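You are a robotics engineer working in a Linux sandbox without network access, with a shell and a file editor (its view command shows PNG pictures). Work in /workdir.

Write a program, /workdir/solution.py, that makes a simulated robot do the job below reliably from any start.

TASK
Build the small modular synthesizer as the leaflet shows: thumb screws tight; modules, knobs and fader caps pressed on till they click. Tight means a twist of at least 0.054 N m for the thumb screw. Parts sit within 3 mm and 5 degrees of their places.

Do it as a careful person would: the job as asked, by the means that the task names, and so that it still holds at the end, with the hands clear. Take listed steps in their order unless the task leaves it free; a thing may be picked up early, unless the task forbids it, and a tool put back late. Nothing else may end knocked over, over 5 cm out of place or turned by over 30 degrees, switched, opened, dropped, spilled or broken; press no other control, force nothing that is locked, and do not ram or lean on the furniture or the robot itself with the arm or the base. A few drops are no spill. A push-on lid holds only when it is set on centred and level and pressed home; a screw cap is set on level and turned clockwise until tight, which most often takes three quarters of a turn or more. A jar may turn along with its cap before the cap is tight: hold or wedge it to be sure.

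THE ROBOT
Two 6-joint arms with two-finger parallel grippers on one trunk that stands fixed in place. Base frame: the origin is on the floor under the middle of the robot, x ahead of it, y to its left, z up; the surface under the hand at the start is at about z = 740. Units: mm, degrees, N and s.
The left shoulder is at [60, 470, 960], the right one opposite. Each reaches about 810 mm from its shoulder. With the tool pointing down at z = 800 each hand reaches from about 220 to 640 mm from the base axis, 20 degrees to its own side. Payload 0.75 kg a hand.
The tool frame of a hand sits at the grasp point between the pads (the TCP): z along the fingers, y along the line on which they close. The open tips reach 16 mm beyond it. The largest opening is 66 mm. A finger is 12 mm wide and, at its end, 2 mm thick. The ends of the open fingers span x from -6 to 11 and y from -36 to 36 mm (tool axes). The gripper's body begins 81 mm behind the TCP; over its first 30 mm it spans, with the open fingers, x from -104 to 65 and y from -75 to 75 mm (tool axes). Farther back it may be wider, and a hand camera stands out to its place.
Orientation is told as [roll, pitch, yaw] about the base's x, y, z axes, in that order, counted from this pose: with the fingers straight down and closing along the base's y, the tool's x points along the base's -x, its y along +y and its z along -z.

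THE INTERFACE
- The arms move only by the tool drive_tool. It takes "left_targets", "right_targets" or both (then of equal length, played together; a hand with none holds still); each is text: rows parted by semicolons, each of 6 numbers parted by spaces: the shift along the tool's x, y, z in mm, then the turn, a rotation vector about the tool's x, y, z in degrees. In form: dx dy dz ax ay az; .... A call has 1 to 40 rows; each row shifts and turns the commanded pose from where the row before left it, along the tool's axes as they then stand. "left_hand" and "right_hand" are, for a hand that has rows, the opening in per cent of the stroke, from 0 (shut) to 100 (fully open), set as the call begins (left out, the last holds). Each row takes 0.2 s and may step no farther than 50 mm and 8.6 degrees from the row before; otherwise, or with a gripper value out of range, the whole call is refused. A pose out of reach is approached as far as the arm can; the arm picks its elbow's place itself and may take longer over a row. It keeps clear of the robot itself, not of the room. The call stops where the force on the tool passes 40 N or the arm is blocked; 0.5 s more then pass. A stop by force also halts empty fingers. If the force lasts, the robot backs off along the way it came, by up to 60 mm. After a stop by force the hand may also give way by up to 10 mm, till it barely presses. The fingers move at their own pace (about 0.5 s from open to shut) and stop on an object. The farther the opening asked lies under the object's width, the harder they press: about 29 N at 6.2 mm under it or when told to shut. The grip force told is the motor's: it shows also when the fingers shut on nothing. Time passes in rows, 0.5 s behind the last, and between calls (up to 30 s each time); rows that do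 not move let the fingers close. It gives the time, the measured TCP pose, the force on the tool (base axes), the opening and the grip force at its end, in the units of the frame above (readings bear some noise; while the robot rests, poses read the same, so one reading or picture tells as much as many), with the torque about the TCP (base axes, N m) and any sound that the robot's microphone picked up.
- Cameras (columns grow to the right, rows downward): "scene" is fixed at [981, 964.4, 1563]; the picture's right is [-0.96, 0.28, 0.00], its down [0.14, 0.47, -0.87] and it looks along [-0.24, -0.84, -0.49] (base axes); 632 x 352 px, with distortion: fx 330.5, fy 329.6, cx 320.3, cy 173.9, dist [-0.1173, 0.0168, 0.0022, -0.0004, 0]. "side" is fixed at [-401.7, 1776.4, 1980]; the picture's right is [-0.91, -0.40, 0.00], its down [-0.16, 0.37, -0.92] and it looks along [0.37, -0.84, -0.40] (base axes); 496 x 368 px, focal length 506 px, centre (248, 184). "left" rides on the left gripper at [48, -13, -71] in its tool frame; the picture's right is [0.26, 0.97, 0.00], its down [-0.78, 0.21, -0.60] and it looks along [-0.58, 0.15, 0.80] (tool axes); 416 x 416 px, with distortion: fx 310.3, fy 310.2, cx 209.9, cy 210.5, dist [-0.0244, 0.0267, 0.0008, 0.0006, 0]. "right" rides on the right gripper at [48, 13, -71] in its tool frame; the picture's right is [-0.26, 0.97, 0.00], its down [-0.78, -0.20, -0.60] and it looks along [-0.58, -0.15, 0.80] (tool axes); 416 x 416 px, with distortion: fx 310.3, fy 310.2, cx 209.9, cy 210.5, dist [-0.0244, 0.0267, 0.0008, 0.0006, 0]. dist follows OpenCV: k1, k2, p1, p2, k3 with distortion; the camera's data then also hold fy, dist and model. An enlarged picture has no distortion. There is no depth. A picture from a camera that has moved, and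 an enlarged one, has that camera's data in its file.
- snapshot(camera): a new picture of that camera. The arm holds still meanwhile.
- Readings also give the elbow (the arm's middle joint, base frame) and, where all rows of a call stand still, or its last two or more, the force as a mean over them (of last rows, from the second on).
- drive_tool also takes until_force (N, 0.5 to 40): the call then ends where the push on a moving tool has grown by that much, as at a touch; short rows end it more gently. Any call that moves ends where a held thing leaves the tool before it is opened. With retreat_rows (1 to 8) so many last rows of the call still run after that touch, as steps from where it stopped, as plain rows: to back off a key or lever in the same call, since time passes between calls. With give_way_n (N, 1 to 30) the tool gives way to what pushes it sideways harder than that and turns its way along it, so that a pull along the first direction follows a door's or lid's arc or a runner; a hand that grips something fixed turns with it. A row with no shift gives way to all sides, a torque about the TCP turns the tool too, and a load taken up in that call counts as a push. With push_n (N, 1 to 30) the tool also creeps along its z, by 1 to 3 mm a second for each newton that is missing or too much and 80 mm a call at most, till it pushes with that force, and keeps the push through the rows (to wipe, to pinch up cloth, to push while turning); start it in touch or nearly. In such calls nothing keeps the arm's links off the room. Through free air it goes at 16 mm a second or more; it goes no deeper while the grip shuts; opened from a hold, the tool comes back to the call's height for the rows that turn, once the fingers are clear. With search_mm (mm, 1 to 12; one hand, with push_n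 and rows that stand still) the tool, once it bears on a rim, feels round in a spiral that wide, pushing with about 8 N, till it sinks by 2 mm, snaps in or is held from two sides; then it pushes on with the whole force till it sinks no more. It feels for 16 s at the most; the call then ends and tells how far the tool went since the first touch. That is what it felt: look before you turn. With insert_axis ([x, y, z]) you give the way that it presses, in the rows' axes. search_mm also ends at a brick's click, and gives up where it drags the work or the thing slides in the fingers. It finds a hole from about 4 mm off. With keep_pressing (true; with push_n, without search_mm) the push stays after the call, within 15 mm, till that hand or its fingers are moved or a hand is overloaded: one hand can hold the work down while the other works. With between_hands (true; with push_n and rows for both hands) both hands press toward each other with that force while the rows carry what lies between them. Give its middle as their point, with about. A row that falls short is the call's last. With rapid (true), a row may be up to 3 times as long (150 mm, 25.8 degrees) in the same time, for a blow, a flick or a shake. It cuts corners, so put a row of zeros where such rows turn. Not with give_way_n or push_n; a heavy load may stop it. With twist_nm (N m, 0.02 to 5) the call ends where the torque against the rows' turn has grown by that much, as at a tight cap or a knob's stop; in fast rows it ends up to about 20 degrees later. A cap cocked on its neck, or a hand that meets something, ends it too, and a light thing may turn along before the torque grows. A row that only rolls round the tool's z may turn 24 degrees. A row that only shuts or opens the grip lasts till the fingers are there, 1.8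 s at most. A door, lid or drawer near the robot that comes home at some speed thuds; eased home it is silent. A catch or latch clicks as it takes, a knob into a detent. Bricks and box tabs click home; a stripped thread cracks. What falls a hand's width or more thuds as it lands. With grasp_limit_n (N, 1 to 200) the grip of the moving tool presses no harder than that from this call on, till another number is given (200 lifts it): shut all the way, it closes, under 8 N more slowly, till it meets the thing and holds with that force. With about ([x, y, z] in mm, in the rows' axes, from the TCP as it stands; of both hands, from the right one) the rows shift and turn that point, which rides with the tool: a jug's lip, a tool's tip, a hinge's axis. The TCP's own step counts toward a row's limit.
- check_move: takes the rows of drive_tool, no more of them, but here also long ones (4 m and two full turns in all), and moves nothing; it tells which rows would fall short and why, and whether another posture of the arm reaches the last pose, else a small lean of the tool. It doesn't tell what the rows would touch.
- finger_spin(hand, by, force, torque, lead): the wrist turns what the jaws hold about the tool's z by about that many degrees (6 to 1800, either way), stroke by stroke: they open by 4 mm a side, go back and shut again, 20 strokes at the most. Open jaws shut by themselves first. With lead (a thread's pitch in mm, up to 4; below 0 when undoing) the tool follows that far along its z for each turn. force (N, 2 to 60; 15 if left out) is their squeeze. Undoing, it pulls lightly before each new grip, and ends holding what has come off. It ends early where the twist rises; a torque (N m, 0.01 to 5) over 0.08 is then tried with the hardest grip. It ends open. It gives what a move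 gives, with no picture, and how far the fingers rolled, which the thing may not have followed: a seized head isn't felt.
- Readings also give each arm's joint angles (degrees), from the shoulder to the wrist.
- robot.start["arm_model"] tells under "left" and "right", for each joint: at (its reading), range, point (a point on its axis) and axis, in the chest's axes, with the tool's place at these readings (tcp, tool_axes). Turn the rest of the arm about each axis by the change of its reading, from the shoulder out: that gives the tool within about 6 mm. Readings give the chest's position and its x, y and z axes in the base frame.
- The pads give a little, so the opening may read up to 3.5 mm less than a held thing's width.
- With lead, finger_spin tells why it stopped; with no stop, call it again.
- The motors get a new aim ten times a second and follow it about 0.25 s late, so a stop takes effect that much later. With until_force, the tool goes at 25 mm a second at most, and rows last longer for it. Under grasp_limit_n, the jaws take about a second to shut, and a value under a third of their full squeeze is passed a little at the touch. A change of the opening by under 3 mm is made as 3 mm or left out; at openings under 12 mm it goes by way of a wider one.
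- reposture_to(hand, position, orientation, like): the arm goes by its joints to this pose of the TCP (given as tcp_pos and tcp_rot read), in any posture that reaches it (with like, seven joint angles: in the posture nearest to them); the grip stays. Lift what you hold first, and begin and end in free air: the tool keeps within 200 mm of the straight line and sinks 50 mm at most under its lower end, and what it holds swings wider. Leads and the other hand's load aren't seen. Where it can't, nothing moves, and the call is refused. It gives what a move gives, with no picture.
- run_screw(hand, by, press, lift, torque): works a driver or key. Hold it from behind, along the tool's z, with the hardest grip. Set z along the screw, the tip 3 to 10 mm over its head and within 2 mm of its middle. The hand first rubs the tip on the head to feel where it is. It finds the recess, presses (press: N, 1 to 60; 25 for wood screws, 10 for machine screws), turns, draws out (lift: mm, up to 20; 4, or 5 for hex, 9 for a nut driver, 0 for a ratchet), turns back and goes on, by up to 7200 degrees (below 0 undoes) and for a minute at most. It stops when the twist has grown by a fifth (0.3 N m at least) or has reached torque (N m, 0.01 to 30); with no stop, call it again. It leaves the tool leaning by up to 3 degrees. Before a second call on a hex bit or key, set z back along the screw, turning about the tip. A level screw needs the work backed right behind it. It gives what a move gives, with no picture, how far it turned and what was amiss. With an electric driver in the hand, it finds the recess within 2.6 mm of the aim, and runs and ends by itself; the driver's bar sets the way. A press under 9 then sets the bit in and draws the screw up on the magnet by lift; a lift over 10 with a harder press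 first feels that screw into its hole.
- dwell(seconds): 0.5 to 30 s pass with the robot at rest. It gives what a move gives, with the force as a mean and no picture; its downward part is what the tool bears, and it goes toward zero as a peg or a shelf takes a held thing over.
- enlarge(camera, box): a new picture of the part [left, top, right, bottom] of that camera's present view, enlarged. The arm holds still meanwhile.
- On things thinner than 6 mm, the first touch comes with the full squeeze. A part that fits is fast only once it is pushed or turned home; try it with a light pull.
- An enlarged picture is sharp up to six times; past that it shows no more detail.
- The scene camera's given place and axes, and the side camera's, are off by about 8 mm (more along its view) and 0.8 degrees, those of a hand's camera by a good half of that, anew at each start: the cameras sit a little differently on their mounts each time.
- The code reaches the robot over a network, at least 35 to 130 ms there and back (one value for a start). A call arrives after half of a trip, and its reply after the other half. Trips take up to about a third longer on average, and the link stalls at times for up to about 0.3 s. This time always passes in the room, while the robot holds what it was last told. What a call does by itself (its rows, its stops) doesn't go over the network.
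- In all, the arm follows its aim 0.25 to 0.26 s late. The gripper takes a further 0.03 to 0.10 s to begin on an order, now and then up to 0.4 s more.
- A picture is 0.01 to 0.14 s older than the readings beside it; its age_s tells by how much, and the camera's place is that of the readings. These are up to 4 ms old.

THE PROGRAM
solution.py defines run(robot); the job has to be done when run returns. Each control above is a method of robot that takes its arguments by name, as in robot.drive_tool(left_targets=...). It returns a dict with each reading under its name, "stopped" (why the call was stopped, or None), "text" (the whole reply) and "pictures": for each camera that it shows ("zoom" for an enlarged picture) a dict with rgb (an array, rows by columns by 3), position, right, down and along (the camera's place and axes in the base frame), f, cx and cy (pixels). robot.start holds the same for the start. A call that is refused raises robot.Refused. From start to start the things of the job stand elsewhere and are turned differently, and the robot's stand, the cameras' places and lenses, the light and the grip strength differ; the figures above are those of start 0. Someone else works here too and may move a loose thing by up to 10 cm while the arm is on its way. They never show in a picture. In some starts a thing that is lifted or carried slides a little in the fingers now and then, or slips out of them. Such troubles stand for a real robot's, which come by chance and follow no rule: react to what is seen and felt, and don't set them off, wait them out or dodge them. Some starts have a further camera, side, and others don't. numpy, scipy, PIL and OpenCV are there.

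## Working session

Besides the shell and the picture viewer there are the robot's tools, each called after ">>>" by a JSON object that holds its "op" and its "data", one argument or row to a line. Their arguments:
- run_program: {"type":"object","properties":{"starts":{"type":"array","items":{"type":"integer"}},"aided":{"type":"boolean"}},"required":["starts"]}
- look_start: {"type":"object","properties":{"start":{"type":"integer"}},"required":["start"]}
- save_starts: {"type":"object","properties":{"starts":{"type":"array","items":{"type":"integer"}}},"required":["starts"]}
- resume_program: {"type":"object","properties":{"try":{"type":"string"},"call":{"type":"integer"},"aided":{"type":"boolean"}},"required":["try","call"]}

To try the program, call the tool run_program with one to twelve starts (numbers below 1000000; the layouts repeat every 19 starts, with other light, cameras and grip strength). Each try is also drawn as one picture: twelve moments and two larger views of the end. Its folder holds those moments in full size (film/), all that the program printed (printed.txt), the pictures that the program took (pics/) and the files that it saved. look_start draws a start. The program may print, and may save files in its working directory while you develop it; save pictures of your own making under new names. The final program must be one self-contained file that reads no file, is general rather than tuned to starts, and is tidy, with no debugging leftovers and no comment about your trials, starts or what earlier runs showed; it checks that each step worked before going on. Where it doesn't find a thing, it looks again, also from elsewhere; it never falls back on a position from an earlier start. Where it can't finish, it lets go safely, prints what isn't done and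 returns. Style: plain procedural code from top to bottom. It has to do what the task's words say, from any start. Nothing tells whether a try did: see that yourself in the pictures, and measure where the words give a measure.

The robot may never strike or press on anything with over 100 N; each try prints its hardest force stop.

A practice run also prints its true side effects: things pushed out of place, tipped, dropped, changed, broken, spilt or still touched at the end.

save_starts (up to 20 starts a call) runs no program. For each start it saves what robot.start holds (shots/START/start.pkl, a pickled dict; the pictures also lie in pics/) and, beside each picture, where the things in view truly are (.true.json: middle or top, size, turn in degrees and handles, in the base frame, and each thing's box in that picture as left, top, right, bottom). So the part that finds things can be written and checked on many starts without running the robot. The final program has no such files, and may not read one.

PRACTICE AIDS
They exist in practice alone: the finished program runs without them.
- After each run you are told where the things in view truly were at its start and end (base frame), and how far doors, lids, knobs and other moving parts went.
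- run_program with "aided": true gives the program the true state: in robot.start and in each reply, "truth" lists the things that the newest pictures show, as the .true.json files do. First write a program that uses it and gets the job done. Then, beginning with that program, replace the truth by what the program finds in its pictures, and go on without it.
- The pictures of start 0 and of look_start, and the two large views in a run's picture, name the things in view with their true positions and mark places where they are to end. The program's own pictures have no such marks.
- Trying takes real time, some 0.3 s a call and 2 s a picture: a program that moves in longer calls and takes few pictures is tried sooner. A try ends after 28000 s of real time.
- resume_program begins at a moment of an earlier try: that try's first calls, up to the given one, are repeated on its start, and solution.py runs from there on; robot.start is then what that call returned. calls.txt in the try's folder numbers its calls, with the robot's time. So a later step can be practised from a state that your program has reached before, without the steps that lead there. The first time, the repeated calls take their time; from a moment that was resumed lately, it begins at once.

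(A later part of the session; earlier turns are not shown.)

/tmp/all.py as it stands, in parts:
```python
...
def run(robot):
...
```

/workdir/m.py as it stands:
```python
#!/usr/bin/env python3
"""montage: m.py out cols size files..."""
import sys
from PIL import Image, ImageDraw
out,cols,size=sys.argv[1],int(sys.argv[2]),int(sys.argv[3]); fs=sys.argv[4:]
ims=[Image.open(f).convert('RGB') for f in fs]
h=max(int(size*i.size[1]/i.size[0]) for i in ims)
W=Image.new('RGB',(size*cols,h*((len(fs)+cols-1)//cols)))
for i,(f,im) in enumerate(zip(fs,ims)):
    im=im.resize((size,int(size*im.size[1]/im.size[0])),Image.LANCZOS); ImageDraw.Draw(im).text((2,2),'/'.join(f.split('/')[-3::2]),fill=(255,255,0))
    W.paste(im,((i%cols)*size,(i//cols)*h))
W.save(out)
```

View /tmp/a.png

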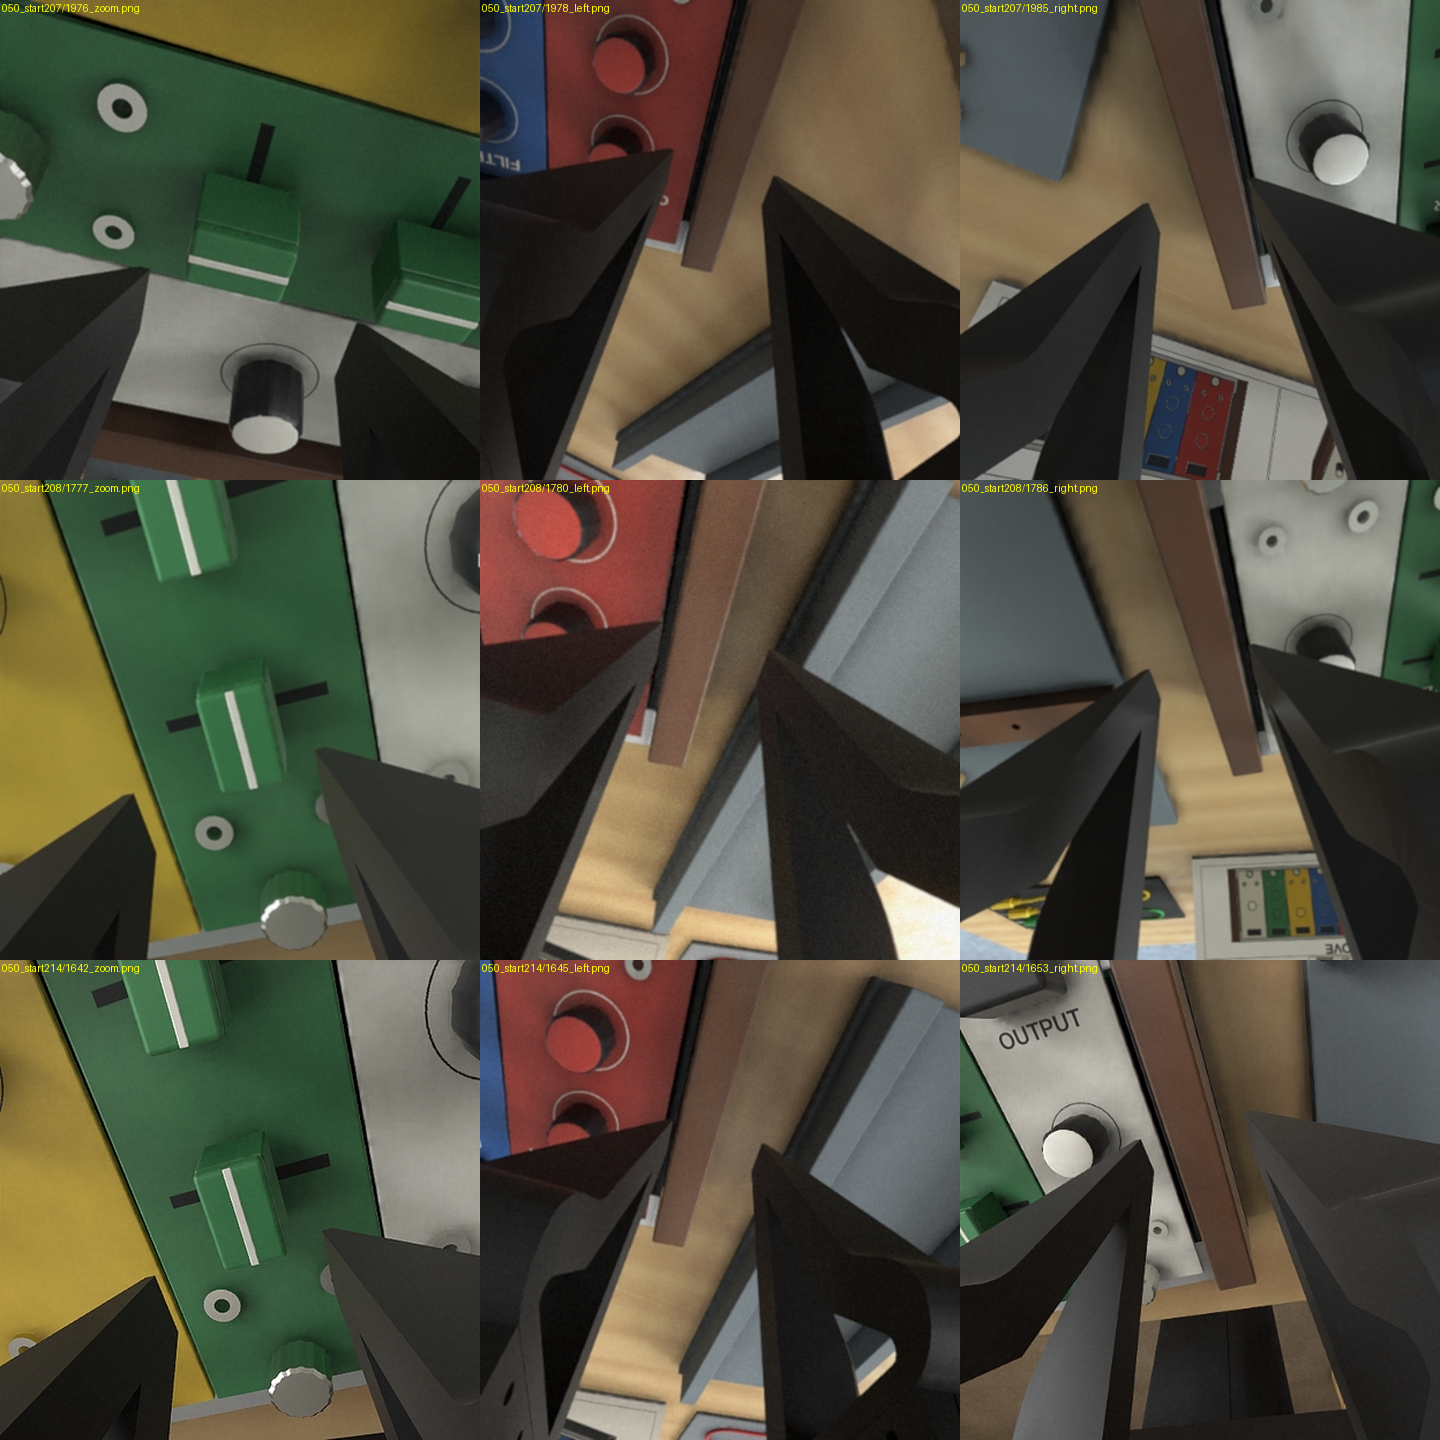

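```bash
cd /workdir && python3 - <<'E'
import glob,cv2,numpy as np,json,subprocess
fs=[]
for s in (207,208,214):
    pics=sorted(glob.glob(f'runs/050_start{s}/pics/*.png'),key=lambda p:int(p.split('/')[-1].split('_')[0]))
    late=pics[int(len(pics)*.70):-4]
    sc=[]
    for p in late:
        h=cv2.cvtColor(cv2.imread(p),cv2.COLOR_BGR2HSV)
        red=(((h[...,0]<6)|(h[...,0]>174))&(h[...,1]>130)&(h[...,2]>70)).mean()
        green=((h[...,0]>55)&(h[...,0]<85)&(h[...,1]>90)).mean(); white=((h[...,1]<30)&(h[...,2]>130)).mean()
        sc.append((red,white*(green>.02)))
    sc=np.array(sc)
    r=[k for k in np.argsort(-sc[:,0])][:12:3]; w=[k for k in np.argsort(-sc[:,1])][:12:3]
    fs+=[late[k] for k in r+w]
subprocess.run(['python3','m.py','/tmp/a.png','8','235',*fs])
E
```

```text
(no output)
```

View /tmp/a.png

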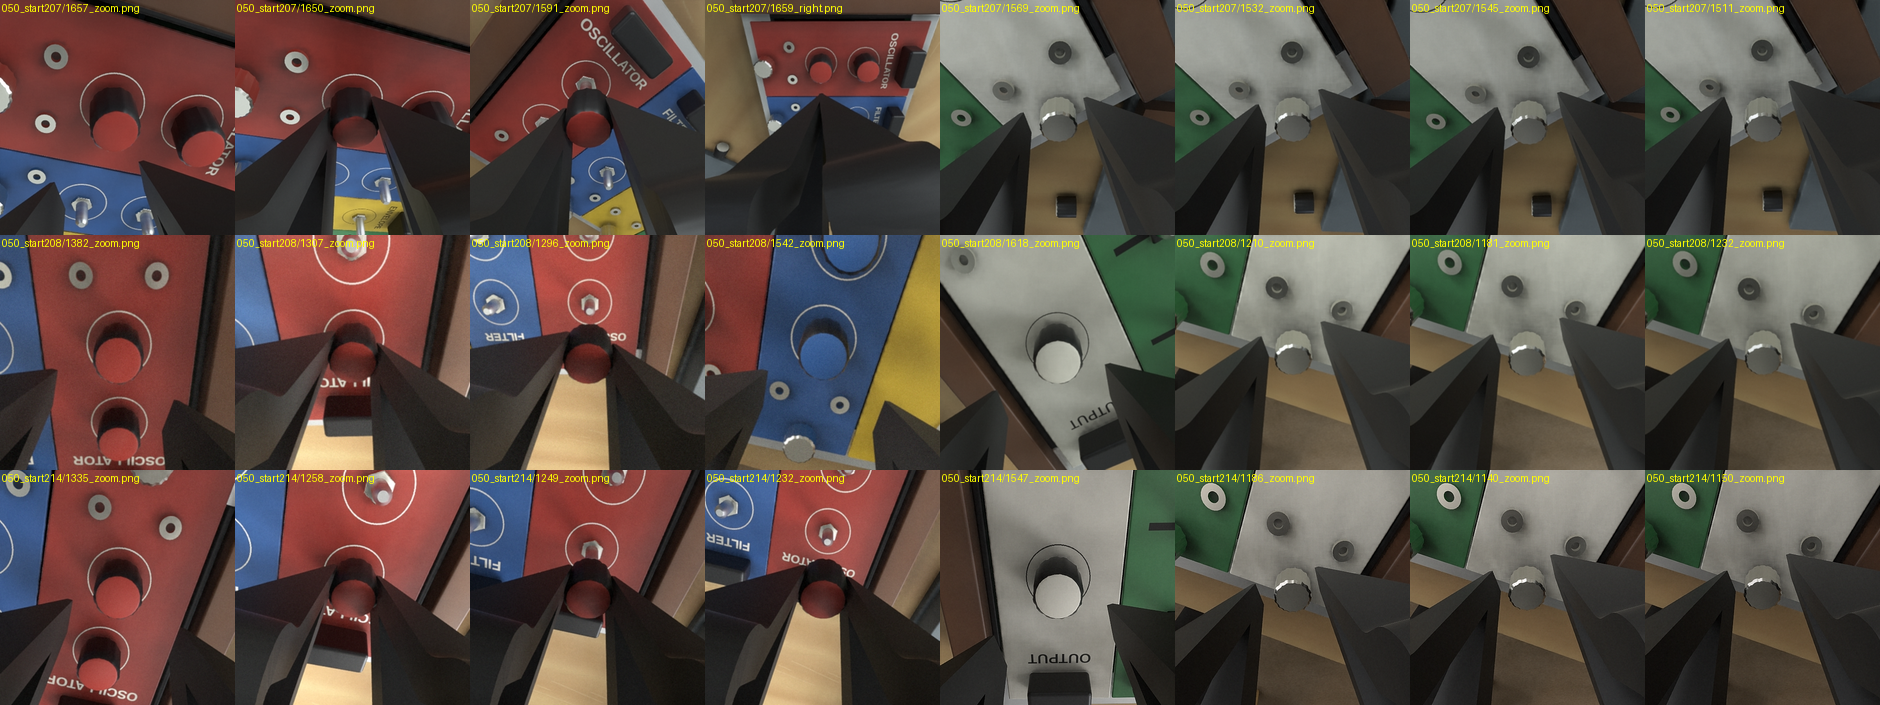

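```bash
cd /workdir; df -h /workdir | tail -1
```

```text
/dev/vda        252G   19G   63G  24% /
```

>>> {"op": "run_program", "data": {
  "starts": [215,216,217,218,219,220,221,222,223,224,225,226]
}}

```text
start 215: the program ran to its end; ended at 2492 s after 1883 calls; force stops 0; side effects: none; picture: runs/051_start215/film.png
truly, at the start (base frame, mm): small synthesizer case middle [443.0, 78.0, 762.0], turned -84.0 degrees; walnut cheek middle [438.0, -205.0, 772.0], turned 0.0 degrees; walnut cheek middle [575.0, -242.0, 768.0], turned 131.0 degrees; oscillator module middle [329.0, 360.0, 773.0], turned 0.0 degrees; filter module middle [462.0, 360.0, 773.0], turned 0.0 degrees; envelope module middle [615.0, 388.0, 759.0], turned 16.0 degrees; mixer module middle [260.0, 360.0, 773.0], turned 0.0 degrees; output module middle [398.0, 360.0, 773.0], turned 0.0 degrees; thumb screw middle [375.0, -133.0, 763.0], turned -90.0 degrees; thumb screw middle [375.0, -169.0, 763.0], turned -90.0 degrees; thumb screw middle [375.0, -205.0, 763.0], turned -90.0 degrees; thumb screw middle [406.0, -171.0, 756.0], turned -7.0 degrees; thumb screw middle [401.0, -285.0, 756.0], turned 123.0 degrees; red topped knob middle [284.0, -319.0, 748.0], turned 26.0 degrees; red topped knob middle [320.0, -230.0, 757.0], turned -90.0 degrees; blue topped knob middle [473.0, -235.0, 757.0], turned -136.0 degrees
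truly, at the end (base frame, mm): small synthesizer case middle [437.0, 76.0, 762.0], turned -84.0 degrees; walnut cheek middle [452.0, -63.0, 771.0], turned 96.0 degrees; walnut cheek middle [423.0, 216.0, 771.0], turned -84.0 degrees; oscillator module middle [427.0, 173.0, 783.0], turned -84.0 degrees; filter module middle [433.0, 120.0, 783.0], turned -84.0 degrees; envelope module middle [438.0, 71.0, 783.0], turned -83.0 degrees; mixer module middle [443.0, 23.0, 783.0], turned -84.0 degrees; output module middle [448.0, -26.0, 783.0], turned -84.0 degrees; thumb screw middle [376.0, 114.0, 788.0], turned -145.0 degrees; thumb screw middle [381.0, 66.0, 788.0], turned -5.0 degrees; thumb screw middle [386.0, 17.0, 788.0], turned -47.0 degrees; red topped knob middle [413.0, 172.0, 797.0], turned 30.0 degrees; red topped knob middle [447.0, 176.0, 797.0], turned 30.0 degrees; blue topped knob middle [419.0, 119.0, 796.0], turned 0.0 degrees; blue topped knob middle [453.0, 122.0, 796.0], turned -16.0 degrees; yellow topped knob middle [458.0, 74.0, 797.0], turned 40.0 degrees
Mishap: the green module slipped out of the fingers
Mishap: the screw doesn't go into the rack
The synthesizer is built.

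start 216: the program ran to its end; ended at 2498 s after 1871 calls; force stops 0; side effects: none; picture: runs/051_start216/film.png
truly, at the start (base frame, mm): small synthesizer case middle [433.0, 38.0, 762.0], turned -81.0 degrees; walnut cheek middle [438.0, -255.0, 772.0], turned 0.0 degrees; walnut cheek middle [598.0, -295.0, 751.0], turned 0.0 degrees; oscillator module middle [337.0, 329.0, 773.0], turned 5.0 degrees; filter module middle [470.0, 340.0, 773.0], turned 5.0 degrees; envelope module middle [592.0, 367.0, 763.0], turned 155.0 degrees; mixer module middle [269.0, 324.0, 773.0], turned 5.0 degrees; output module middle [406.0, 335.0, 773.0], turned 5.0 degrees; thumb screw middle [405.0, -305.0, 755.0], turned -3.0 degrees; thumb screw middle [375.0, -219.0, 763.0], turned -90.0 degrees; thumb screw middle [375.0, -255.0, 763.0], turned -90.0 degrees; thumb screw middle [375.0, -291.0, 763.0], turned -90.0 degrees; thumb screw middle [348.0, -172.0, 755.0], turned 146.0 degrees; red topped knob middle [243.0, -230.0, 757.0], turned 54.0 degrees; red topped knob middle [320.0, -280.0, 757.0], turned -90.0 degrees; blue topped knob middle [244.0, -374.0, 748.0], turned 176.0 degrees
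truly, at the end (base frame, mm): small synthesizer case middle [429.0, 34.0, 762.0], turned -80.0 degrees; walnut cheek middle [454.0, -104.0, 771.0], turned -80.0 degrees; walnut cheek middle [405.0, 172.0, 771.0], turned -80.0 degrees; oscillator module middle [412.0, 130.0, 783.0], turned -80.0 degrees; filter module middle [422.0, 77.0, 783.0], turned -80.0 degrees; envelope module middle [430.0, 29.0, 783.0], turned -80.0 degrees; mixer module middle [439.0, -19.0, 783.0], turned -80.0 degrees; output module middle [447.0, -67.0, 783.0], turned -80.0 degrees; thumb screw middle [365.0, 67.0, 788.0], turned -115.0 degrees; thumb screw middle [374.0, 19.0, 788.0], turned 62.0 degrees; thumb screw middle [383.0, -29.0, 788.0], turned 15.0 degrees; red topped knob middle [432.0, 134.0, 797.0], turned -87.0 degrees; red topped knob middle [398.0, 128.0, 797.0], turned 89.0 degrees; blue topped knob middle [408.0, 75.0, 797.0], turned 92.0 degrees; blue topped knob middle [441.0, 81.0, 797.0], turned 91.0 degrees; yellow topped knob middle [450.0, 33.0, 797.0], turned -62.0 degrees
Mishap: the screw doesn't go into the rack
The synthesizer is built.

start 217: the program ran to its end; ended at 2361 s after 1727 calls; force stops 0; side effects: none; picture: runs/051_start217/film.png
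truly, at the start (base frame, mm): small synthesizer case middle [433.0, 43.0, 762.0], turned -99.0 degrees; walnut cheek middle [438.0, -255.0, 772.0], turned 0.0 degrees; walnut cheek middle [545.0, -314.0, 769.0], turned 152.0 degrees; oscillator module middle [324.0, 329.0, 773.0], turned -7.0 degrees; filter module middle [456.0, 313.0, 773.0], turned -7.0 degrees; envelope module middle [599.0, 339.0, 759.0], turned 128.0 degrees; mixer module middle [255.0, 337.0, 773.0], turned -7.0 degrees; output module middle [392.0, 321.0, 773.0], turned -7.0 degrees; thumb screw middle [408.0, -180.0, 755.0], turned -151.0 degrees; thumb screw middle [403.0, -252.0, 755.0], turned -74.0 degrees; thumb screw middle [403.0, -289.0, 755.0], turned -105.0 degrees; thumb screw middle [350.0, -213.0, 755.0], turned -37.0 degrees; thumb screw middle [375.0, -327.0, 763.0], turned -90.0 degrees; red topped knob middle [417.0, -350.0, 757.0], turned -116.0 degrees; red topped knob middle [320.0, -280.0, 757.0], turned -90.0 degrees; blue topped knob middle [286.0, -180.0, 757.0], turned -138.0 degrees
truly, at the end (base frame, mm): small synthesizer case middle [429.0, 45.0, 762.0], turned -99.0 degrees; walnut cheek middle [407.0, -94.0, 771.0], turned -99.0 degrees; walnut cheek middle [452.0, 184.0, 771.0], turned 81.0 degrees; oscillator module middle [445.0, 141.0, 783.0], turned -99.0 degrees; filter module middle [436.0, 88.0, 783.0], turned -99.0 degrees; envelope module middle [428.0, 40.0, 783.0], turned -100.0 degrees; mixer module middle [420.0, -8.0, 783.0], turned -100.0 degrees; output module middle [412.0, -56.0, 783.0], turned -100.0 degrees; thumb screw middle [380.0, 97.0, 788.0], turned 39.0 degrees; thumb screw middle [364.0, 1.0, 788.0], turned -137.0 degrees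; thumb screw middle [372.0, 49.0, 788.0], turned -136.0 degrees; thumb screw middle [389.0, 150.0, 788.0], turned -130.0 degrees; red topped knob middle [431.0, 143.0, 797.0], turned -154.0 degrees; red topped knob middle [465.0, 138.0, 797.0], turned 5.0 degrees; blue topped knob middle [422.0, 90.0, 797.0], turned 166.0 degrees; blue topped knob middle [456.0, 85.0, 797.0], turned 173.0 degrees
The synthesizer is built.

start 218: the program ran to its end; ended at 2455 s after 1853 calls; force stops 0; side effects: none; picture: runs/051_start218/film.png
truly, at the start (base frame, mm): small synthesizer case middle [492.0, 145.0, 762.0], turned -87.0 degrees; walnut cheek middle [488.0, -155.0, 772.0], turned 0.0 degrees; walnut cheek middle [621.0, -158.0, 763.0], turned 15.0 degrees; oscillator module middle [375.0, 406.0, 773.0], turned 3.0 degrees; filter module middle [508.0, 412.0, 773.0], turned 3.0 degrees; envelope module middle [596.0, 513.0, 759.0], turned -88.0 degrees; mixer module middle [306.0, 403.0, 773.0], turned 3.0 degrees; output module middle [444.0, 409.0, 773.0], turned 3.0 degrees; thumb screw middle [446.0, -76.0, 756.0], turned 155.0 degrees; thumb screw middle [455.0, -216.0, 756.0], turned -131.0 degrees; thumb screw middle [457.0, -116.0, 756.0], turned -141.0 degrees; thumb screw middle [425.0, -191.0, 763.0], turned -90.0 degrees; thumb screw middle [425.0, -227.0, 763.0], turned -90.0 degrees; red topped knob middle [302.0, -154.0, 757.0], turned 0.0 degrees; red topped knob middle [370.0, -180.0, 757.0], turned -90.0 degrees; blue topped knob middle [310.0, -264.0, 748.0], turned 106.0 degrees
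truly, at the end (base frame, mm): small synthesizer case middle [484.0, 147.0, 762.0], turned -87.0 degrees; walnut cheek middle [492.0, 7.0, 771.0], turned -87.0 degrees; walnut cheek middle [477.0, 287.0, 771.0], turned 93.0 degrees; oscillator module middle [479.0, 244.0, 783.0], turned -87.0 degrees; filter module middle [482.0, 190.0, 783.0], turned -87.0 degrees; envelope module middle [484.0, 142.0, 783.0], turned -87.0 degrees; mixer module middle [487.0, 93.0, 783.0], turned -87.0 degrees; output module middle [490.0, 44.0, 783.0], turned -87.0 degrees; thumb screw middle [433.0, 41.0, 788.0], turned -49.0 degrees; thumb screw middle [430.0, 90.0, 788.0], turned -127.0 degrees; thumb screw middle [428.0, 138.0, 788.0], turned -168.0 degrees; thumb screw middle [425.0, 187.0, 788.0], turned 39.0 degrees; red topped knob middle [499.0, 245.0, 797.0], turned -31.0 degrees; red topped knob middle [465.0, 243.0, 797.0], turned 85.0 degrees; blue topped knob middle [468.0, 190.0, 797.0], turned 88.0 degrees; blue topped knob middle [502.0, 191.0, 797.0], turned 39.0 degrees
Mishap: the red module slipped out of the fingers
Mishap: the screw couldn't be grasped where it lay
Mishap: the screw couldn't be grasped where it lay
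The synthesizer is built.

start 219: the program ran to its end; ended at 2599 s after 1931 calls; force stops 0; side effects: none; picture: runs/051_start219/film.png
truly, at the start (base frame, mm): small synthesizer case middle [420.0, 124.0, 762.0], turned -91.0 degrees; walnut cheek middle [488.0, -155.0, 772.0], turned 0.0 degrees; walnut cheek middle [624.0, -81.0, 763.0], turned 0.0 degrees; oscillator module middle [378.0, 467.0, 773.0], turned -6.0 degrees; filter module middle [510.0, 453.0, 773.0], turned -6.0 degrees; envelope module middle [645.0, 466.0, 759.0], turned 111.0 degrees; mixer module middle [310.0, 475.0, 773.0], turned -6.0 degrees; output module middle [447.0, 460.0, 773.0], turned -6.0 degrees; thumb screw middle [425.0, -83.0, 763.0], turned -90.0 degrees; thumb screw middle [425.0, -119.0, 763.0], turned -90.0 degrees; thumb screw middle [457.0, -119.0, 756.0], turned 55.0 degrees; thumb screw middle [425.0, -191.0, 763.0], turned -90.0 degrees; thumb screw middle [444.0, -227.0, 756.0], turned -123.0 degrees; red topped knob middle [290.0, -118.0, 757.0], turned 95.0 degrees; red topped knob middle [370.0, -180.0, 757.0], turned -90.0 degrees; blue topped knob middle [299.0, -227.0, 757.0], turned -178.0 degrees
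truly, at the end (base frame, mm): small synthesizer case middle [417.0, 126.0, 762.0], turned -91.0 degrees; walnut cheek middle [415.0, -14.0, 771.0], turned 89.0 degrees; walnut cheek middle [420.0, 266.0, 771.0], turned 89.0 degrees; oscillator module middle [419.0, 223.0, 783.0], turned -91.0 degrees; filter module middle [418.0, 170.0, 783.0], turned -91.0 degrees; envelope module middle [417.0, 121.0, 783.0], turned -91.0 degrees; mixer module middle [416.0, 72.0, 783.0], turned -91.0 degrees; output module middle [415.0, 23.0, 783.0], turned -92.0 degrees; thumb screw middle [361.0, 171.0, 788.0], turned -9.0 degrees; thumb screw middle [359.0, 73.0, 788.0], turned -114.0 degrees; thumb screw middle [360.0, 122.0, 788.0], turned -159.0 degrees; red topped knob middle [405.0, 224.0, 797.0], turned -179.0 degrees; red topped knob middle [439.0, 223.0, 797.0], turned 171.0 degrees; blue topped knob middle [404.0, 170.0, 797.0], turned -43.0 degrees; blue topped knob middle [438.0, 169.0, 797.0], turned 2.0 degrees; yellow topped knob middle [437.0, 120.0, 797.0], turned 179.0 degrees
Mishap: the screw couldn't be grasped where it lay
Mishap: the screw couldn't be grasped where it lay
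Mishap: the screw couldn't be grasped where it lay
Mishap: the screw doesn't go into the rack
The synthesizer is built.

start 220: the program ran to its end; ended at 2598 s after 1998 calls; force stops 0; side effects: none; picture: runs/051_start220/film.png
truly, at the start (base frame, mm): small synthesizer case middle [460.0, 87.0, 762.0], turned -94.0 degrees; walnut cheek middle [438.0, -205.0, 772.0], turned 0.0 degrees; walnut cheek middle [560.0, -196.0, 748.0], turned -1.0 degrees; oscillator module middle [329.0, 360.0, 773.0], turned 0.0 degrees; filter module middle [462.0, 360.0, 773.0], turned 0.0 degrees; envelope module middle [526.0, 360.0, 773.0], turned 0.0 degrees; mixer module middle [260.0, 360.0, 773.0], turned 0.0 degrees; output module middle [398.0, 360.0, 773.0], turned 0.0 degrees; thumb screw middle [375.0, -133.0, 763.0], turned -90.0 degrees; thumb screw middle [404.0, -165.0, 756.0], turned -73.0 degrees; thumb screw middle [344.0, -247.0, 756.0], turned 115.0 degrees; thumb screw middle [403.0, -127.0, 756.0], turned 103.0 degrees; thumb screw middle [375.0, -277.0, 763.0], turned -90.0 degrees; red topped knob middle [251.0, -193.0, 757.0], turned 19.0 degrees; red topped knob middle [320.0, -230.0, 757.0], turned -90.0 degrees; blue topped knob middle [516.0, -318.0, 748.0], turned -180.0 degrees
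truly, at the end (base frame, mm): small synthesizer case middle [453.0, 89.0, 762.0], turned -95.0 degrees; walnut cheek middle [442.0, -50.0, 771.0], turned 85.0 degrees; walnut cheek middle [465.0, 229.0, 771.0], turned -95.0 degrees; oscillator module middle [461.0, 187.0, 783.0], turned -95.0 degrees; filter module middle [456.0, 133.0, 783.0], turned -94.0 degrees; envelope module middle [453.0, 84.0, 783.0], turned -94.0 degrees; mixer module middle [449.0, 36.0, 783.0], turned -95.0 degrees; output module middle [445.0, -13.0, 783.0], turned -94.0 degrees; thumb screw middle [396.0, 89.0, 788.0], turned 19.0 degrees; thumb screw middle [388.0, -8.0, 788.0], turned -135.0 degrees; thumb screw middle [392.0, 40.0, 788.0], turned -130.0 degrees; red topped knob middle [481.0, 185.0, 797.0], turned -57.0 degrees; red topped knob middle [447.0, 188.0, 797.0], turned -11.0 degrees; blue topped knob middle [443.0, 134.0, 797.0], turned 33.0 degrees; blue topped knob middle [476.0, 131.0, 797.0], turned 83.0 degrees; yellow topped knob middle [472.0, 83.0, 797.0], turned -119.0 degrees
Mishap: the white module isn't fast
The synthesizer is built.

start 221: the program ran to its end; ended at 2528 s after 1870 calls; force stops 0; side effects: none; picture: runs/051_start221/film.png
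truly, at the start (base frame, mm): small synthesizer case middle [450.0, 23.0, 762.0], turned -82.0 degrees; walnut cheek middle [438.0, -255.0, 772.0], turned 0.0 degrees; walnut cheek middle [591.0, -272.0, 763.0], turned -152.0 degrees; oscillator module middle [333.0, 362.0, 773.0], turned -8.0 degrees; filter module middle [465.0, 343.0, 773.0], turned -8.0 degrees; envelope module middle [528.0, 334.0, 773.0], turned -8.0 degrees; mixer module middle [265.0, 372.0, 773.0], turned -8.0 degrees; output module middle [402.0, 352.0, 773.0], turned -8.0 degrees; thumb screw middle [408.0, -340.0, 756.0], turned -101.0 degrees; red topped knob middle [285.0, -231.0, 757.0], turned 120.0 degrees; red topped knob middle [345.0, -280.0, 757.0], turned -178.0 degrees; blue topped knob middle [271.0, -272.0, 757.0], turned 105.0 degrees; blue topped knob middle [320.0, -180.0, 757.0], turned -90.0 degrees; yellow topped knob middle [320.0, -330.0, 757.0], turned -90.0 degrees; green fader cap middle [475.0, -373.0, 749.0], turned -84.0 degrees; green fader cap middle [320.0, -230.0, 757.0], turned -90.0 degrees
truly, at the end (base frame, mm): small synthesizer case middle [442.0, 23.0, 762.0], turned -82.0 degrees; walnut cheek middle [462.0, -117.0, 771.0], turned 98.0 degrees; walnut cheek middle [423.0, 162.0, 771.0], turned 98.0 degrees; oscillator module middle [429.0, 119.0, 783.0], turned -82.0 degrees; filter module middle [436.0, 66.0, 783.0], turned -82.0 degrees; envelope module middle [443.0, 18.0, 783.0], turned -82.0 degrees; mixer module middle [450.0, -31.0, 783.0], turned -81.0 degrees; output module middle [457.0, -79.0, 783.0], turned -82.0 degrees; thumb screw middle [387.0, 10.0, 788.0], turned -165.0 degrees; thumb screw middle [393.0, -39.0, 788.0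], turned -72.0 degrees; thumb screw middle [400.0, -87.0, 788.0], turned -180.0 degrees; thumb screw middle [380.0, 58.0, 788.0], turned -133.0 degrees; red topped knob middle [448.0, 122.0, 797.0], turned -168.0 degrees; red topped knob middle [415.0, 117.0, 797.0], turned -91.0 degrees; blue topped knob middle [422.0, 64.0, 797.0], turned 68.0 degrees; blue topped knob middle [456.0, 69.0, 797.0], turned 99.0 degrees
Mishap: the screw doesn't go into the rack
The synthesizer is built.

start 222: the program ran to its end; ended at 2634 s after 1864 calls; force stops 0; side effects: none; picture: runs/051_start222/film.png
truly, at the start (base frame, mm): small synthesizer case middle [419.0, -81.0, 762.0], turned -90.0 degrees; walnut cheek middle [488.0, -355.0, 772.0], turned 0.0 degrees; walnut cheek middle [635.0, -302.0, 763.0], turned -178.0 degrees; oscillator module middle [376.0, 241.0, 773.0], turned 9.0 degrees; filter module middle [507.0, 262.0, 773.0], turned 9.0 degrees; envelope module middle [630.0, 339.0, 759.0], turned -142.0 degrees; mixer module middle [308.0, 230.0, 773.0], turned 9.0 degrees; output module middle [444.0, 252.0, 773.0], turned 9.0 degrees; thumb screw middle [455.0, -363.0, 755.0], turned 80.0 degrees; thumb screw middle [454.0, -285.0, 755.0], turned 68.0 degrees; thumb screw middle [404.0, -360.0, 755.0], turned -168.0 degrees; thumb screw middle [425.0, -391.0, 763.0], turned -90.0 degrees; thumb screw middle [406.0, -430.0, 756.0], turned -8.0 degrees; red topped knob middle [370.0, -380.0, 757.0], turned -90.0 degrees; blue topped knob middle [365.0, -482.0, 748.0], turned 166.0 degrees; blue topped knob middle [370.0, -280.0, 757.0], turned -90.0 degrees
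truly, at the end (base frame, mm): small synthesizer case middle [420.0, -85.0, 762.0], turned -88.0 degrees; walnut cheek middle [424.0, -225.0, 771.0], turned -89.0 degrees; walnut cheek middle [416.0, 56.0, 771.0], turned -89.0 degrees; oscillator module middle [417.0, 13.0, 783.0], turned -88.0 degrees; filter module middle [419.0, -41.0, 783.0], turned -88.0 degrees; envelope module middle [420.0, -90.0, 783.0], turned -88.0 degrees; mixer module middle [422.0, -138.0, 783.0], turned -88.0 degrees; output module middle [423.0, -187.0, 783.0], turned -88.0 degrees; thumb screw middle [363.0, -91.0, 788.0], turned -143.0 degrees; thumb screw middle [362.0, -43.0, 788.0], turned -59.0 degrees; thumb screw middle [365.0, -140.0, 788.0], turned 67.0 degrees; thumb screw middle [360.0, 11.0, 788.0], turned -152.0 degrees; thumb screw middle [366.0, -189.0, 788.0], turned 9.0 degrees; red topped knob middle [437.0, 14.0, 797.0], turned 135.0 degrees; red topped knob middle [403.0, 12.0, 797.0], turned -140.0 degrees; blue topped knob middle [405.0, -41.0, 797.0], turned 174.0 degrees
Mishap: the screw couldn't be grasped where it lay
Mishap: the screw couldn't be grasped where it lay
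Mishap: the screw couldn't be grasped where it lay
Mishap: the screw couldn't be grasped where it lay
Mishap: the grasp of the screw failed
Mishap: the cap slipped out of the fingers
The synthesizer is built.

start 223: the program ran to its end; ended at 4759 s after 4240 calls; force stops 0; side effects: none; picture: runs/051_start223/film.png
truly, at the start (base frame, mm): small synthesizer case middle [399.0, -8.0, 762.0], turned -116.0 degrees; walnut cheek middle [438.0, -305.0, 772.0], turned 0.0 degrees; walnut cheek middle [556.0, -353.0, 769.0], turned -128.0 degrees; oscillator module middle [327.0, 267.0, 773.0], turned 6.0 degrees; filter module middle [459.0, 281.0, 773.0], turned 6.0 degrees; envelope module middle [597.0, 352.0, 759.0], turned 147.0 degrees; mixer module middle [258.0, 259.0, 773.0], turned 6.0 degrees; output module middle [395.0, 274.0, 773.0], turned 6.0 degrees; thumb screw middle [404.0, -271.0, 755.0], turned -110.0 degrees; thumb screw middle [375.0, -269.0, 763.0], turned -90.0 degrees; thumb screw middle [403.0, -223.0, 755.0], turned -19.0 degrees; thumb screw middle [375.0, -377.0, 763.0], turned -90.0 degrees; knob board middle [380.0, -305.0, 750.0], turned -90.0 degrees; module holder middle [392.0, 274.0, 757.0], turned 6.0 degrees; synthesizer leaflet middle [707.0, -12.0, 873.0], turned -91.0 degrees; yellow plug middle [671.0, -466.0, 751.0], turned 0.0 degrees
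truly, at the end (base frame, mm): small synthesizer case middle [397.0, -11.0, 762.0], turned -114.0 degrees; walnut cheek middle [339.0, -139.0, 771.0], turned -115.0 degrees; walnut cheek middle [456.0, 116.0, 771.0], turned 65.0 degrees; oscillator module middle [438.0, 77.0, 783.0], turned -114.0 degrees; filter module middle [416.0, 28.0, 783.0], turned -114.0 degrees; envelope module middle [395.0, -16.0, 783.0], turned -115.0 degrees; mixer module middle [375.0, -60.0, 783.0], turned -114.0 degrees; output module middle [355.0, -105.0, 783.0], turned -114.0 degrees; thumb screw middle [303.0, -81.0, 788.0], turned 36.0 degrees; thumb screw middle [386.0, 101.0, 788.0], turned -3.0 degrees; thumb screw middle [323.0, -37.0, 788.0], turned 119.0 degrees; thumb screw middle [343.0, 8.0, 788.0], turned -48.0 degrees; thumb screw middle [364.0, 52.0, 788.0], turned 114.0 degrees; red topped knob middle [456.0, 69.0, 797.0], turned 76.0 degrees; red topped knob middle [425.0, 83.0, 797.0], turned -174.0 degrees; blue topped knob middle [403.0, 34.0, 797.0], turned 26.0 degrees
Mishap: the cheek doesn't go in
Mishap: the cheek doesn't go in
Mishap: the cheek doesn't go in
Mishap: the cheek doesn't go in
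Mishap: the cheek isn't on its seat
Mishap: the grasp of the cheek failed
Mishap: the cheek doesn't go in
Mishap: the cheek doesn't go in
Mishap: the cheek isn't on its seat
Mishap: the cheek isn't on its seat
Mishap: the cheek isn't on its seat
Mishap: the cheek doesn't go in
Mishap: the cheek doesn't go in
Mishap: the cheek doesn't go in
Mishap: the cheek doesn't go in
Mishap: the white module isn't fast
The synthesizer is built.

start 224: the program ran to its end; ended at 2426 s after 1715 calls; force stops 0; side effects: none; picture: runs/051_start224/film.png
truly, at the start (base frame, mm): small synthesizer case middle [542.0, -68.0, 762.0], turned -103.0 degrees; walnut cheek middle [538.0, -355.0, 772.0], turned 0.0 degrees; walnut cheek middle [668.0, -433.0, 763.0], turned -149.0 degrees; oscillator module middle [430.0, 187.0, 773.0], turned -2.0 degrees; filter module middle [563.0, 183.0, 773.0], turned -2.0 degrees; envelope module middle [627.0, 181.0, 773.0], turned -2.0 degrees; mixer module middle [361.0, 189.0, 773.0], turned -2.0 degrees; output module middle [499.0, 185.0, 773.0], turned -2.0 degrees; thumb screw middle [475.0, -283.0, 763.0], turned -90.0 degrees; thumb screw middle [475.0, -319.0, 763.0], turned -90.0 degrees; thumb screw middle [501.0, -309.0, 756.0], turned -157.0 degrees; thumb screw middle [503.0, -397.0, 756.0], turned -159.0 degrees; thumb screw middle [502.0, -348.0, 756.0], turned 24.0 degrees; red topped knob middle [365.0, -330.0, 757.0], turned -90.0 degrees; red topped knob middle [438.0, -370.0, 757.0], turned -41.0 degrees; blue topped knob middle [365.0, -430.0, 757.0], turned -90.0 degrees
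truly, at the end (base frame, mm): small synthesizer case middle [537.0, -69.0, 762.0], turned -103.0 degrees; walnut cheek middle [507.0, -205.0, 771.0], turned -103.0 degrees; walnut cheek middle [568.0, 68.0, 771.0], turned 77.0 degrees; oscillator module middle [559.0, 27.0, 783.0], turned -102.0 degrees; filter module middle [547.0, -26.0, 783.0], turned -102.0 degrees; envelope module middle [536.0, -73.0, 783.0], turned -103.0 degrees; mixer module middle [525.0, -121.0, 783.0], turned -103.0 degrees; output module middle [515.0, -169.0, 783.0], turned -102.0 degrees; thumb screw middle [503.0, 39.0, 788.0], turned -67.0 degrees; thumb screw middle [491.0, -13.0, 788.0], turned 122.0 degrees; thumb screw middle [481.0, -61.0, 788.0], turned -20.0 degrees; thumb screw middle [459.0, -156.0, 788.0], turned -96.0 degrees; thumb screw middle [470.0, -108.0, 788.0], turned -96.0 degrees; red topped knob middle [578.0, 22.0, 796.0], turned 54.0 degrees; red topped knob middle [545.0, 29.0, 796.0], turned -141.0 degrees; blue topped knob middle [533.0, -23.0, 797.0], turned -124.0 degrees
The synthesizer is built.

start 225: the program ran to its end; ended at 2382 s after 1725 calls; force stops 0; side effects: none; picture: runs/051_start225/film.png
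truly, at the start (base frame, mm): small synthesizer case middle [498.0, -10.0, 762.0], turned -97.0 degrees; walnut cheek middle [488.0, -305.0, 772.0], turned 0.0 degrees; walnut cheek middle [652.0, -310.0, 763.0], turned -162.0 degrees; oscillator module middle [384.0, 270.0, 773.0], turned 4.0 degrees; filter module middle [516.0, 280.0, 773.0], turned 4.0 degrees; envelope module middle [580.0, 284.0, 773.0], turned 4.0 degrees; mixer module middle [315.0, 265.0, 773.0], turned 4.0 degrees; output module middle [452.0, 275.0, 773.0], turned 4.0 degrees; thumb screw middle [425.0, -269.0, 763.0], turned -90.0 degrees; thumb screw middle [459.0, -343.0, 756.0], turned -70.0 degrees; thumb screw middle [425.0, -341.0, 763.0], turned -90.0 degrees; thumb screw middle [450.0, -386.0, 756.0], turned 129.0 degrees; red topped knob middle [315.0, -280.0, 757.0], turned -90.0 degrees; red topped knob middle [370.0, -330.0, 757.0], turned -90.0 degrees; blue topped knob middle [360.0, -419.0, 748.0], turned 132.0 degrees; blue topped knob middle [370.0, -230.0, 757.0], turned -90.0 degrees
truly, at the end (base frame, mm): small synthesizer case middle [494.0, -11.0, 762.0], turned -99.0 degrees; walnut cheek middle [474.0, -150.0, 771.0], turned -99.0 degrees; walnut cheek middle [515.0, 128.0, 771.0], turned -98.0 degrees; oscillator module middle [509.0, 85.0, 783.0], turned -98.0 degrees; filter module middle [501.0, 32.0, 783.0], turned -99.0 degrees; envelope module middle [494.0, -16.0, 783.0], turned -99.0 degrees; mixer module middle [486.0, -64.0, 783.0], turned -98.0 degrees; output module middle [479.0, -113.0, 783.0], turned -99.0 degrees; thumb screw middle [437.0, -8.0, 788.0], turned -29.0 degrees; thumb screw middle [452.0, 94.0, 788.0], turned -177.0 degrees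; thumb screw middle [430.0, -56.0, 788.0], turned 85.0 degrees; thumb screw middle [444.0, 41.0, 788.0], turned 29.0 degrees; thumb screw middle [423.0, -104.0, 788.0], turned -73.0 degrees; red topped knob middle [529.0, 82.0, 797.0], turned -163.0 degrees; red topped knob middle [495.0, 87.0, 797.0], turned -170.0 degrees; blue topped knob middle [487.0, 34.0, 797.0], turned 34.0 degrees
Mishap: the cheek slipped out of the fingers
Mishap: the red module slipped out of the fingers
Mishap: the grasp of the white module failed
Mishap: the white module isn't fast
The synthesizer is built.

start 226: the program ran to its end; ended at 3886 s after 2684 calls; force stops 0; side effects: skiff mixer top0 on the floor; picture: runs/051_start226/film.png
truly, at the start (base frame, mm): small synthesizer case middle [420.0, -11.0, 762.0], turned -97.0 degrees; walnut cheek middle [438.0, -305.0, 772.0], turned 0.0 degrees; walnut cheek middle [571.0, -286.0, 748.0], turned -9.0 degrees; oscillator module middle [329.0, 279.0, 773.0], turned 15.0 degrees; filter module middle [457.0, 314.0, 773.0], turned 15.0 degrees; envelope module middle [519.0, 330.0, 773.0], turned 15.0 degrees; mixer module middle [262.0, 261.0, 773.0], turned 15.0 degrees; output module middle [395.0, 297.0, 773.0], turned 15.0 degrees; thumb screw middle [353.0, -222.0, 755.0], turned 35.0 degrees; thumb screw middle [403.0, -383.0, 755.0], turned 61.0 degrees; thumb screw middle [398.0, -300.0, 755.0], turned 42.0 degrees; thumb screw middle [348.0, -361.0, 755.0], turned 149.0 degrees; thumb screw middle [400.0, -243.0, 755.0], turned 136.0 degrees; red topped knob middle [316.0, -318.0, 757.0], turned -8.0 degrees; blue topped knob middle [320.0, -230.0, 757.0], turned -90.0 degrees; yellow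 topped knob middle [320.0, -380.0, 757.0], turned -90.0 degrees
truly, at the end (base frame, mm): small synthesizer case middle [413.0, -17.0, 762.0], turned -91.0 degrees; walnut cheek middle [410.0, -157.0, 771.0], turned -91.0 degrees; walnut cheek middle [415.0, 124.0, 771.0], turned 89.0 degrees; oscillator module middle [415.0, 81.0, 783.0], turned -91.0 degrees; filter module middle [414.0, 27.0, 783.0], turned -91.0 degrees; envelope module middle [413.0, -22.0, 783.0], turned -91.0 degrees; mixer module middle [412.0, -70.0, 783.0], turned -91.0 degrees; output module middle [411.0, -119.0, 783.0], turned -91.0 degrees; thumb screw middle [356.0, -20.0, 788.0], turned -11.0 degrees; thumb screw middle [355.0, -69.0, 788.0], turned -60.0 degrees; thumb screw middle [357.0, 28.0, 788.0], turned -10.0 degrees; red topped knob middle [401.0, 81.0, 797.0], turned 47.0 degrees; red topped knob middle [435.0, 81.0, 797.0], turned -112.0 degrees; blue topped knob middle [400.0, 28.0, 797.0], turned 156.0 degrees; blue topped knob middle [434.0, 27.0, 797.0], turned 124.0 degrees; yellow topped knob middle [433.0, -22.0, 797.0], turned 4.0 degrees
Mishap: the cap couldn't be grasped where it lay
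Mishap: the cap couldn't be grasped where it lay
Mishap: the cap couldn't be grasped where it lay
Mishap: the cap couldn't be grasped where it lay
Mishap: the cap couldn't be grasped where it lay
Mishap: the cap couldn't be grasped where it lay
Mishap: the cap couldn't be grasped where it lay
Mishap: the cap couldn't be grasped where it lay
Mishap: the cap couldn't be grasped where it lay
Mishap: the cap couldn't be grasped where it lay
Mishap: the cap couldn't be grasped where it lay
Mishap: no cap is found
Mishap: no cap is found
Mishap: no cap is found
Mishap: no cap is found
Mishap: no cap is found
Mishap: no cap is found
Mishap: no cap is found
Mishap: no cap is found
Mishap: no cap is found
Not done: cap
```

```bash
cd /workdir; F=""; for s in $(seq 215 226); do f=$(ls runs/051_start$s/pics/*.png | sed 's/.*\///' | sort -n | tail -1); F="$F runs/051_start$s/pics/$f"; done; python3 m.py /tmp/a.png 4 450 $F
```

```text
(no output)
```

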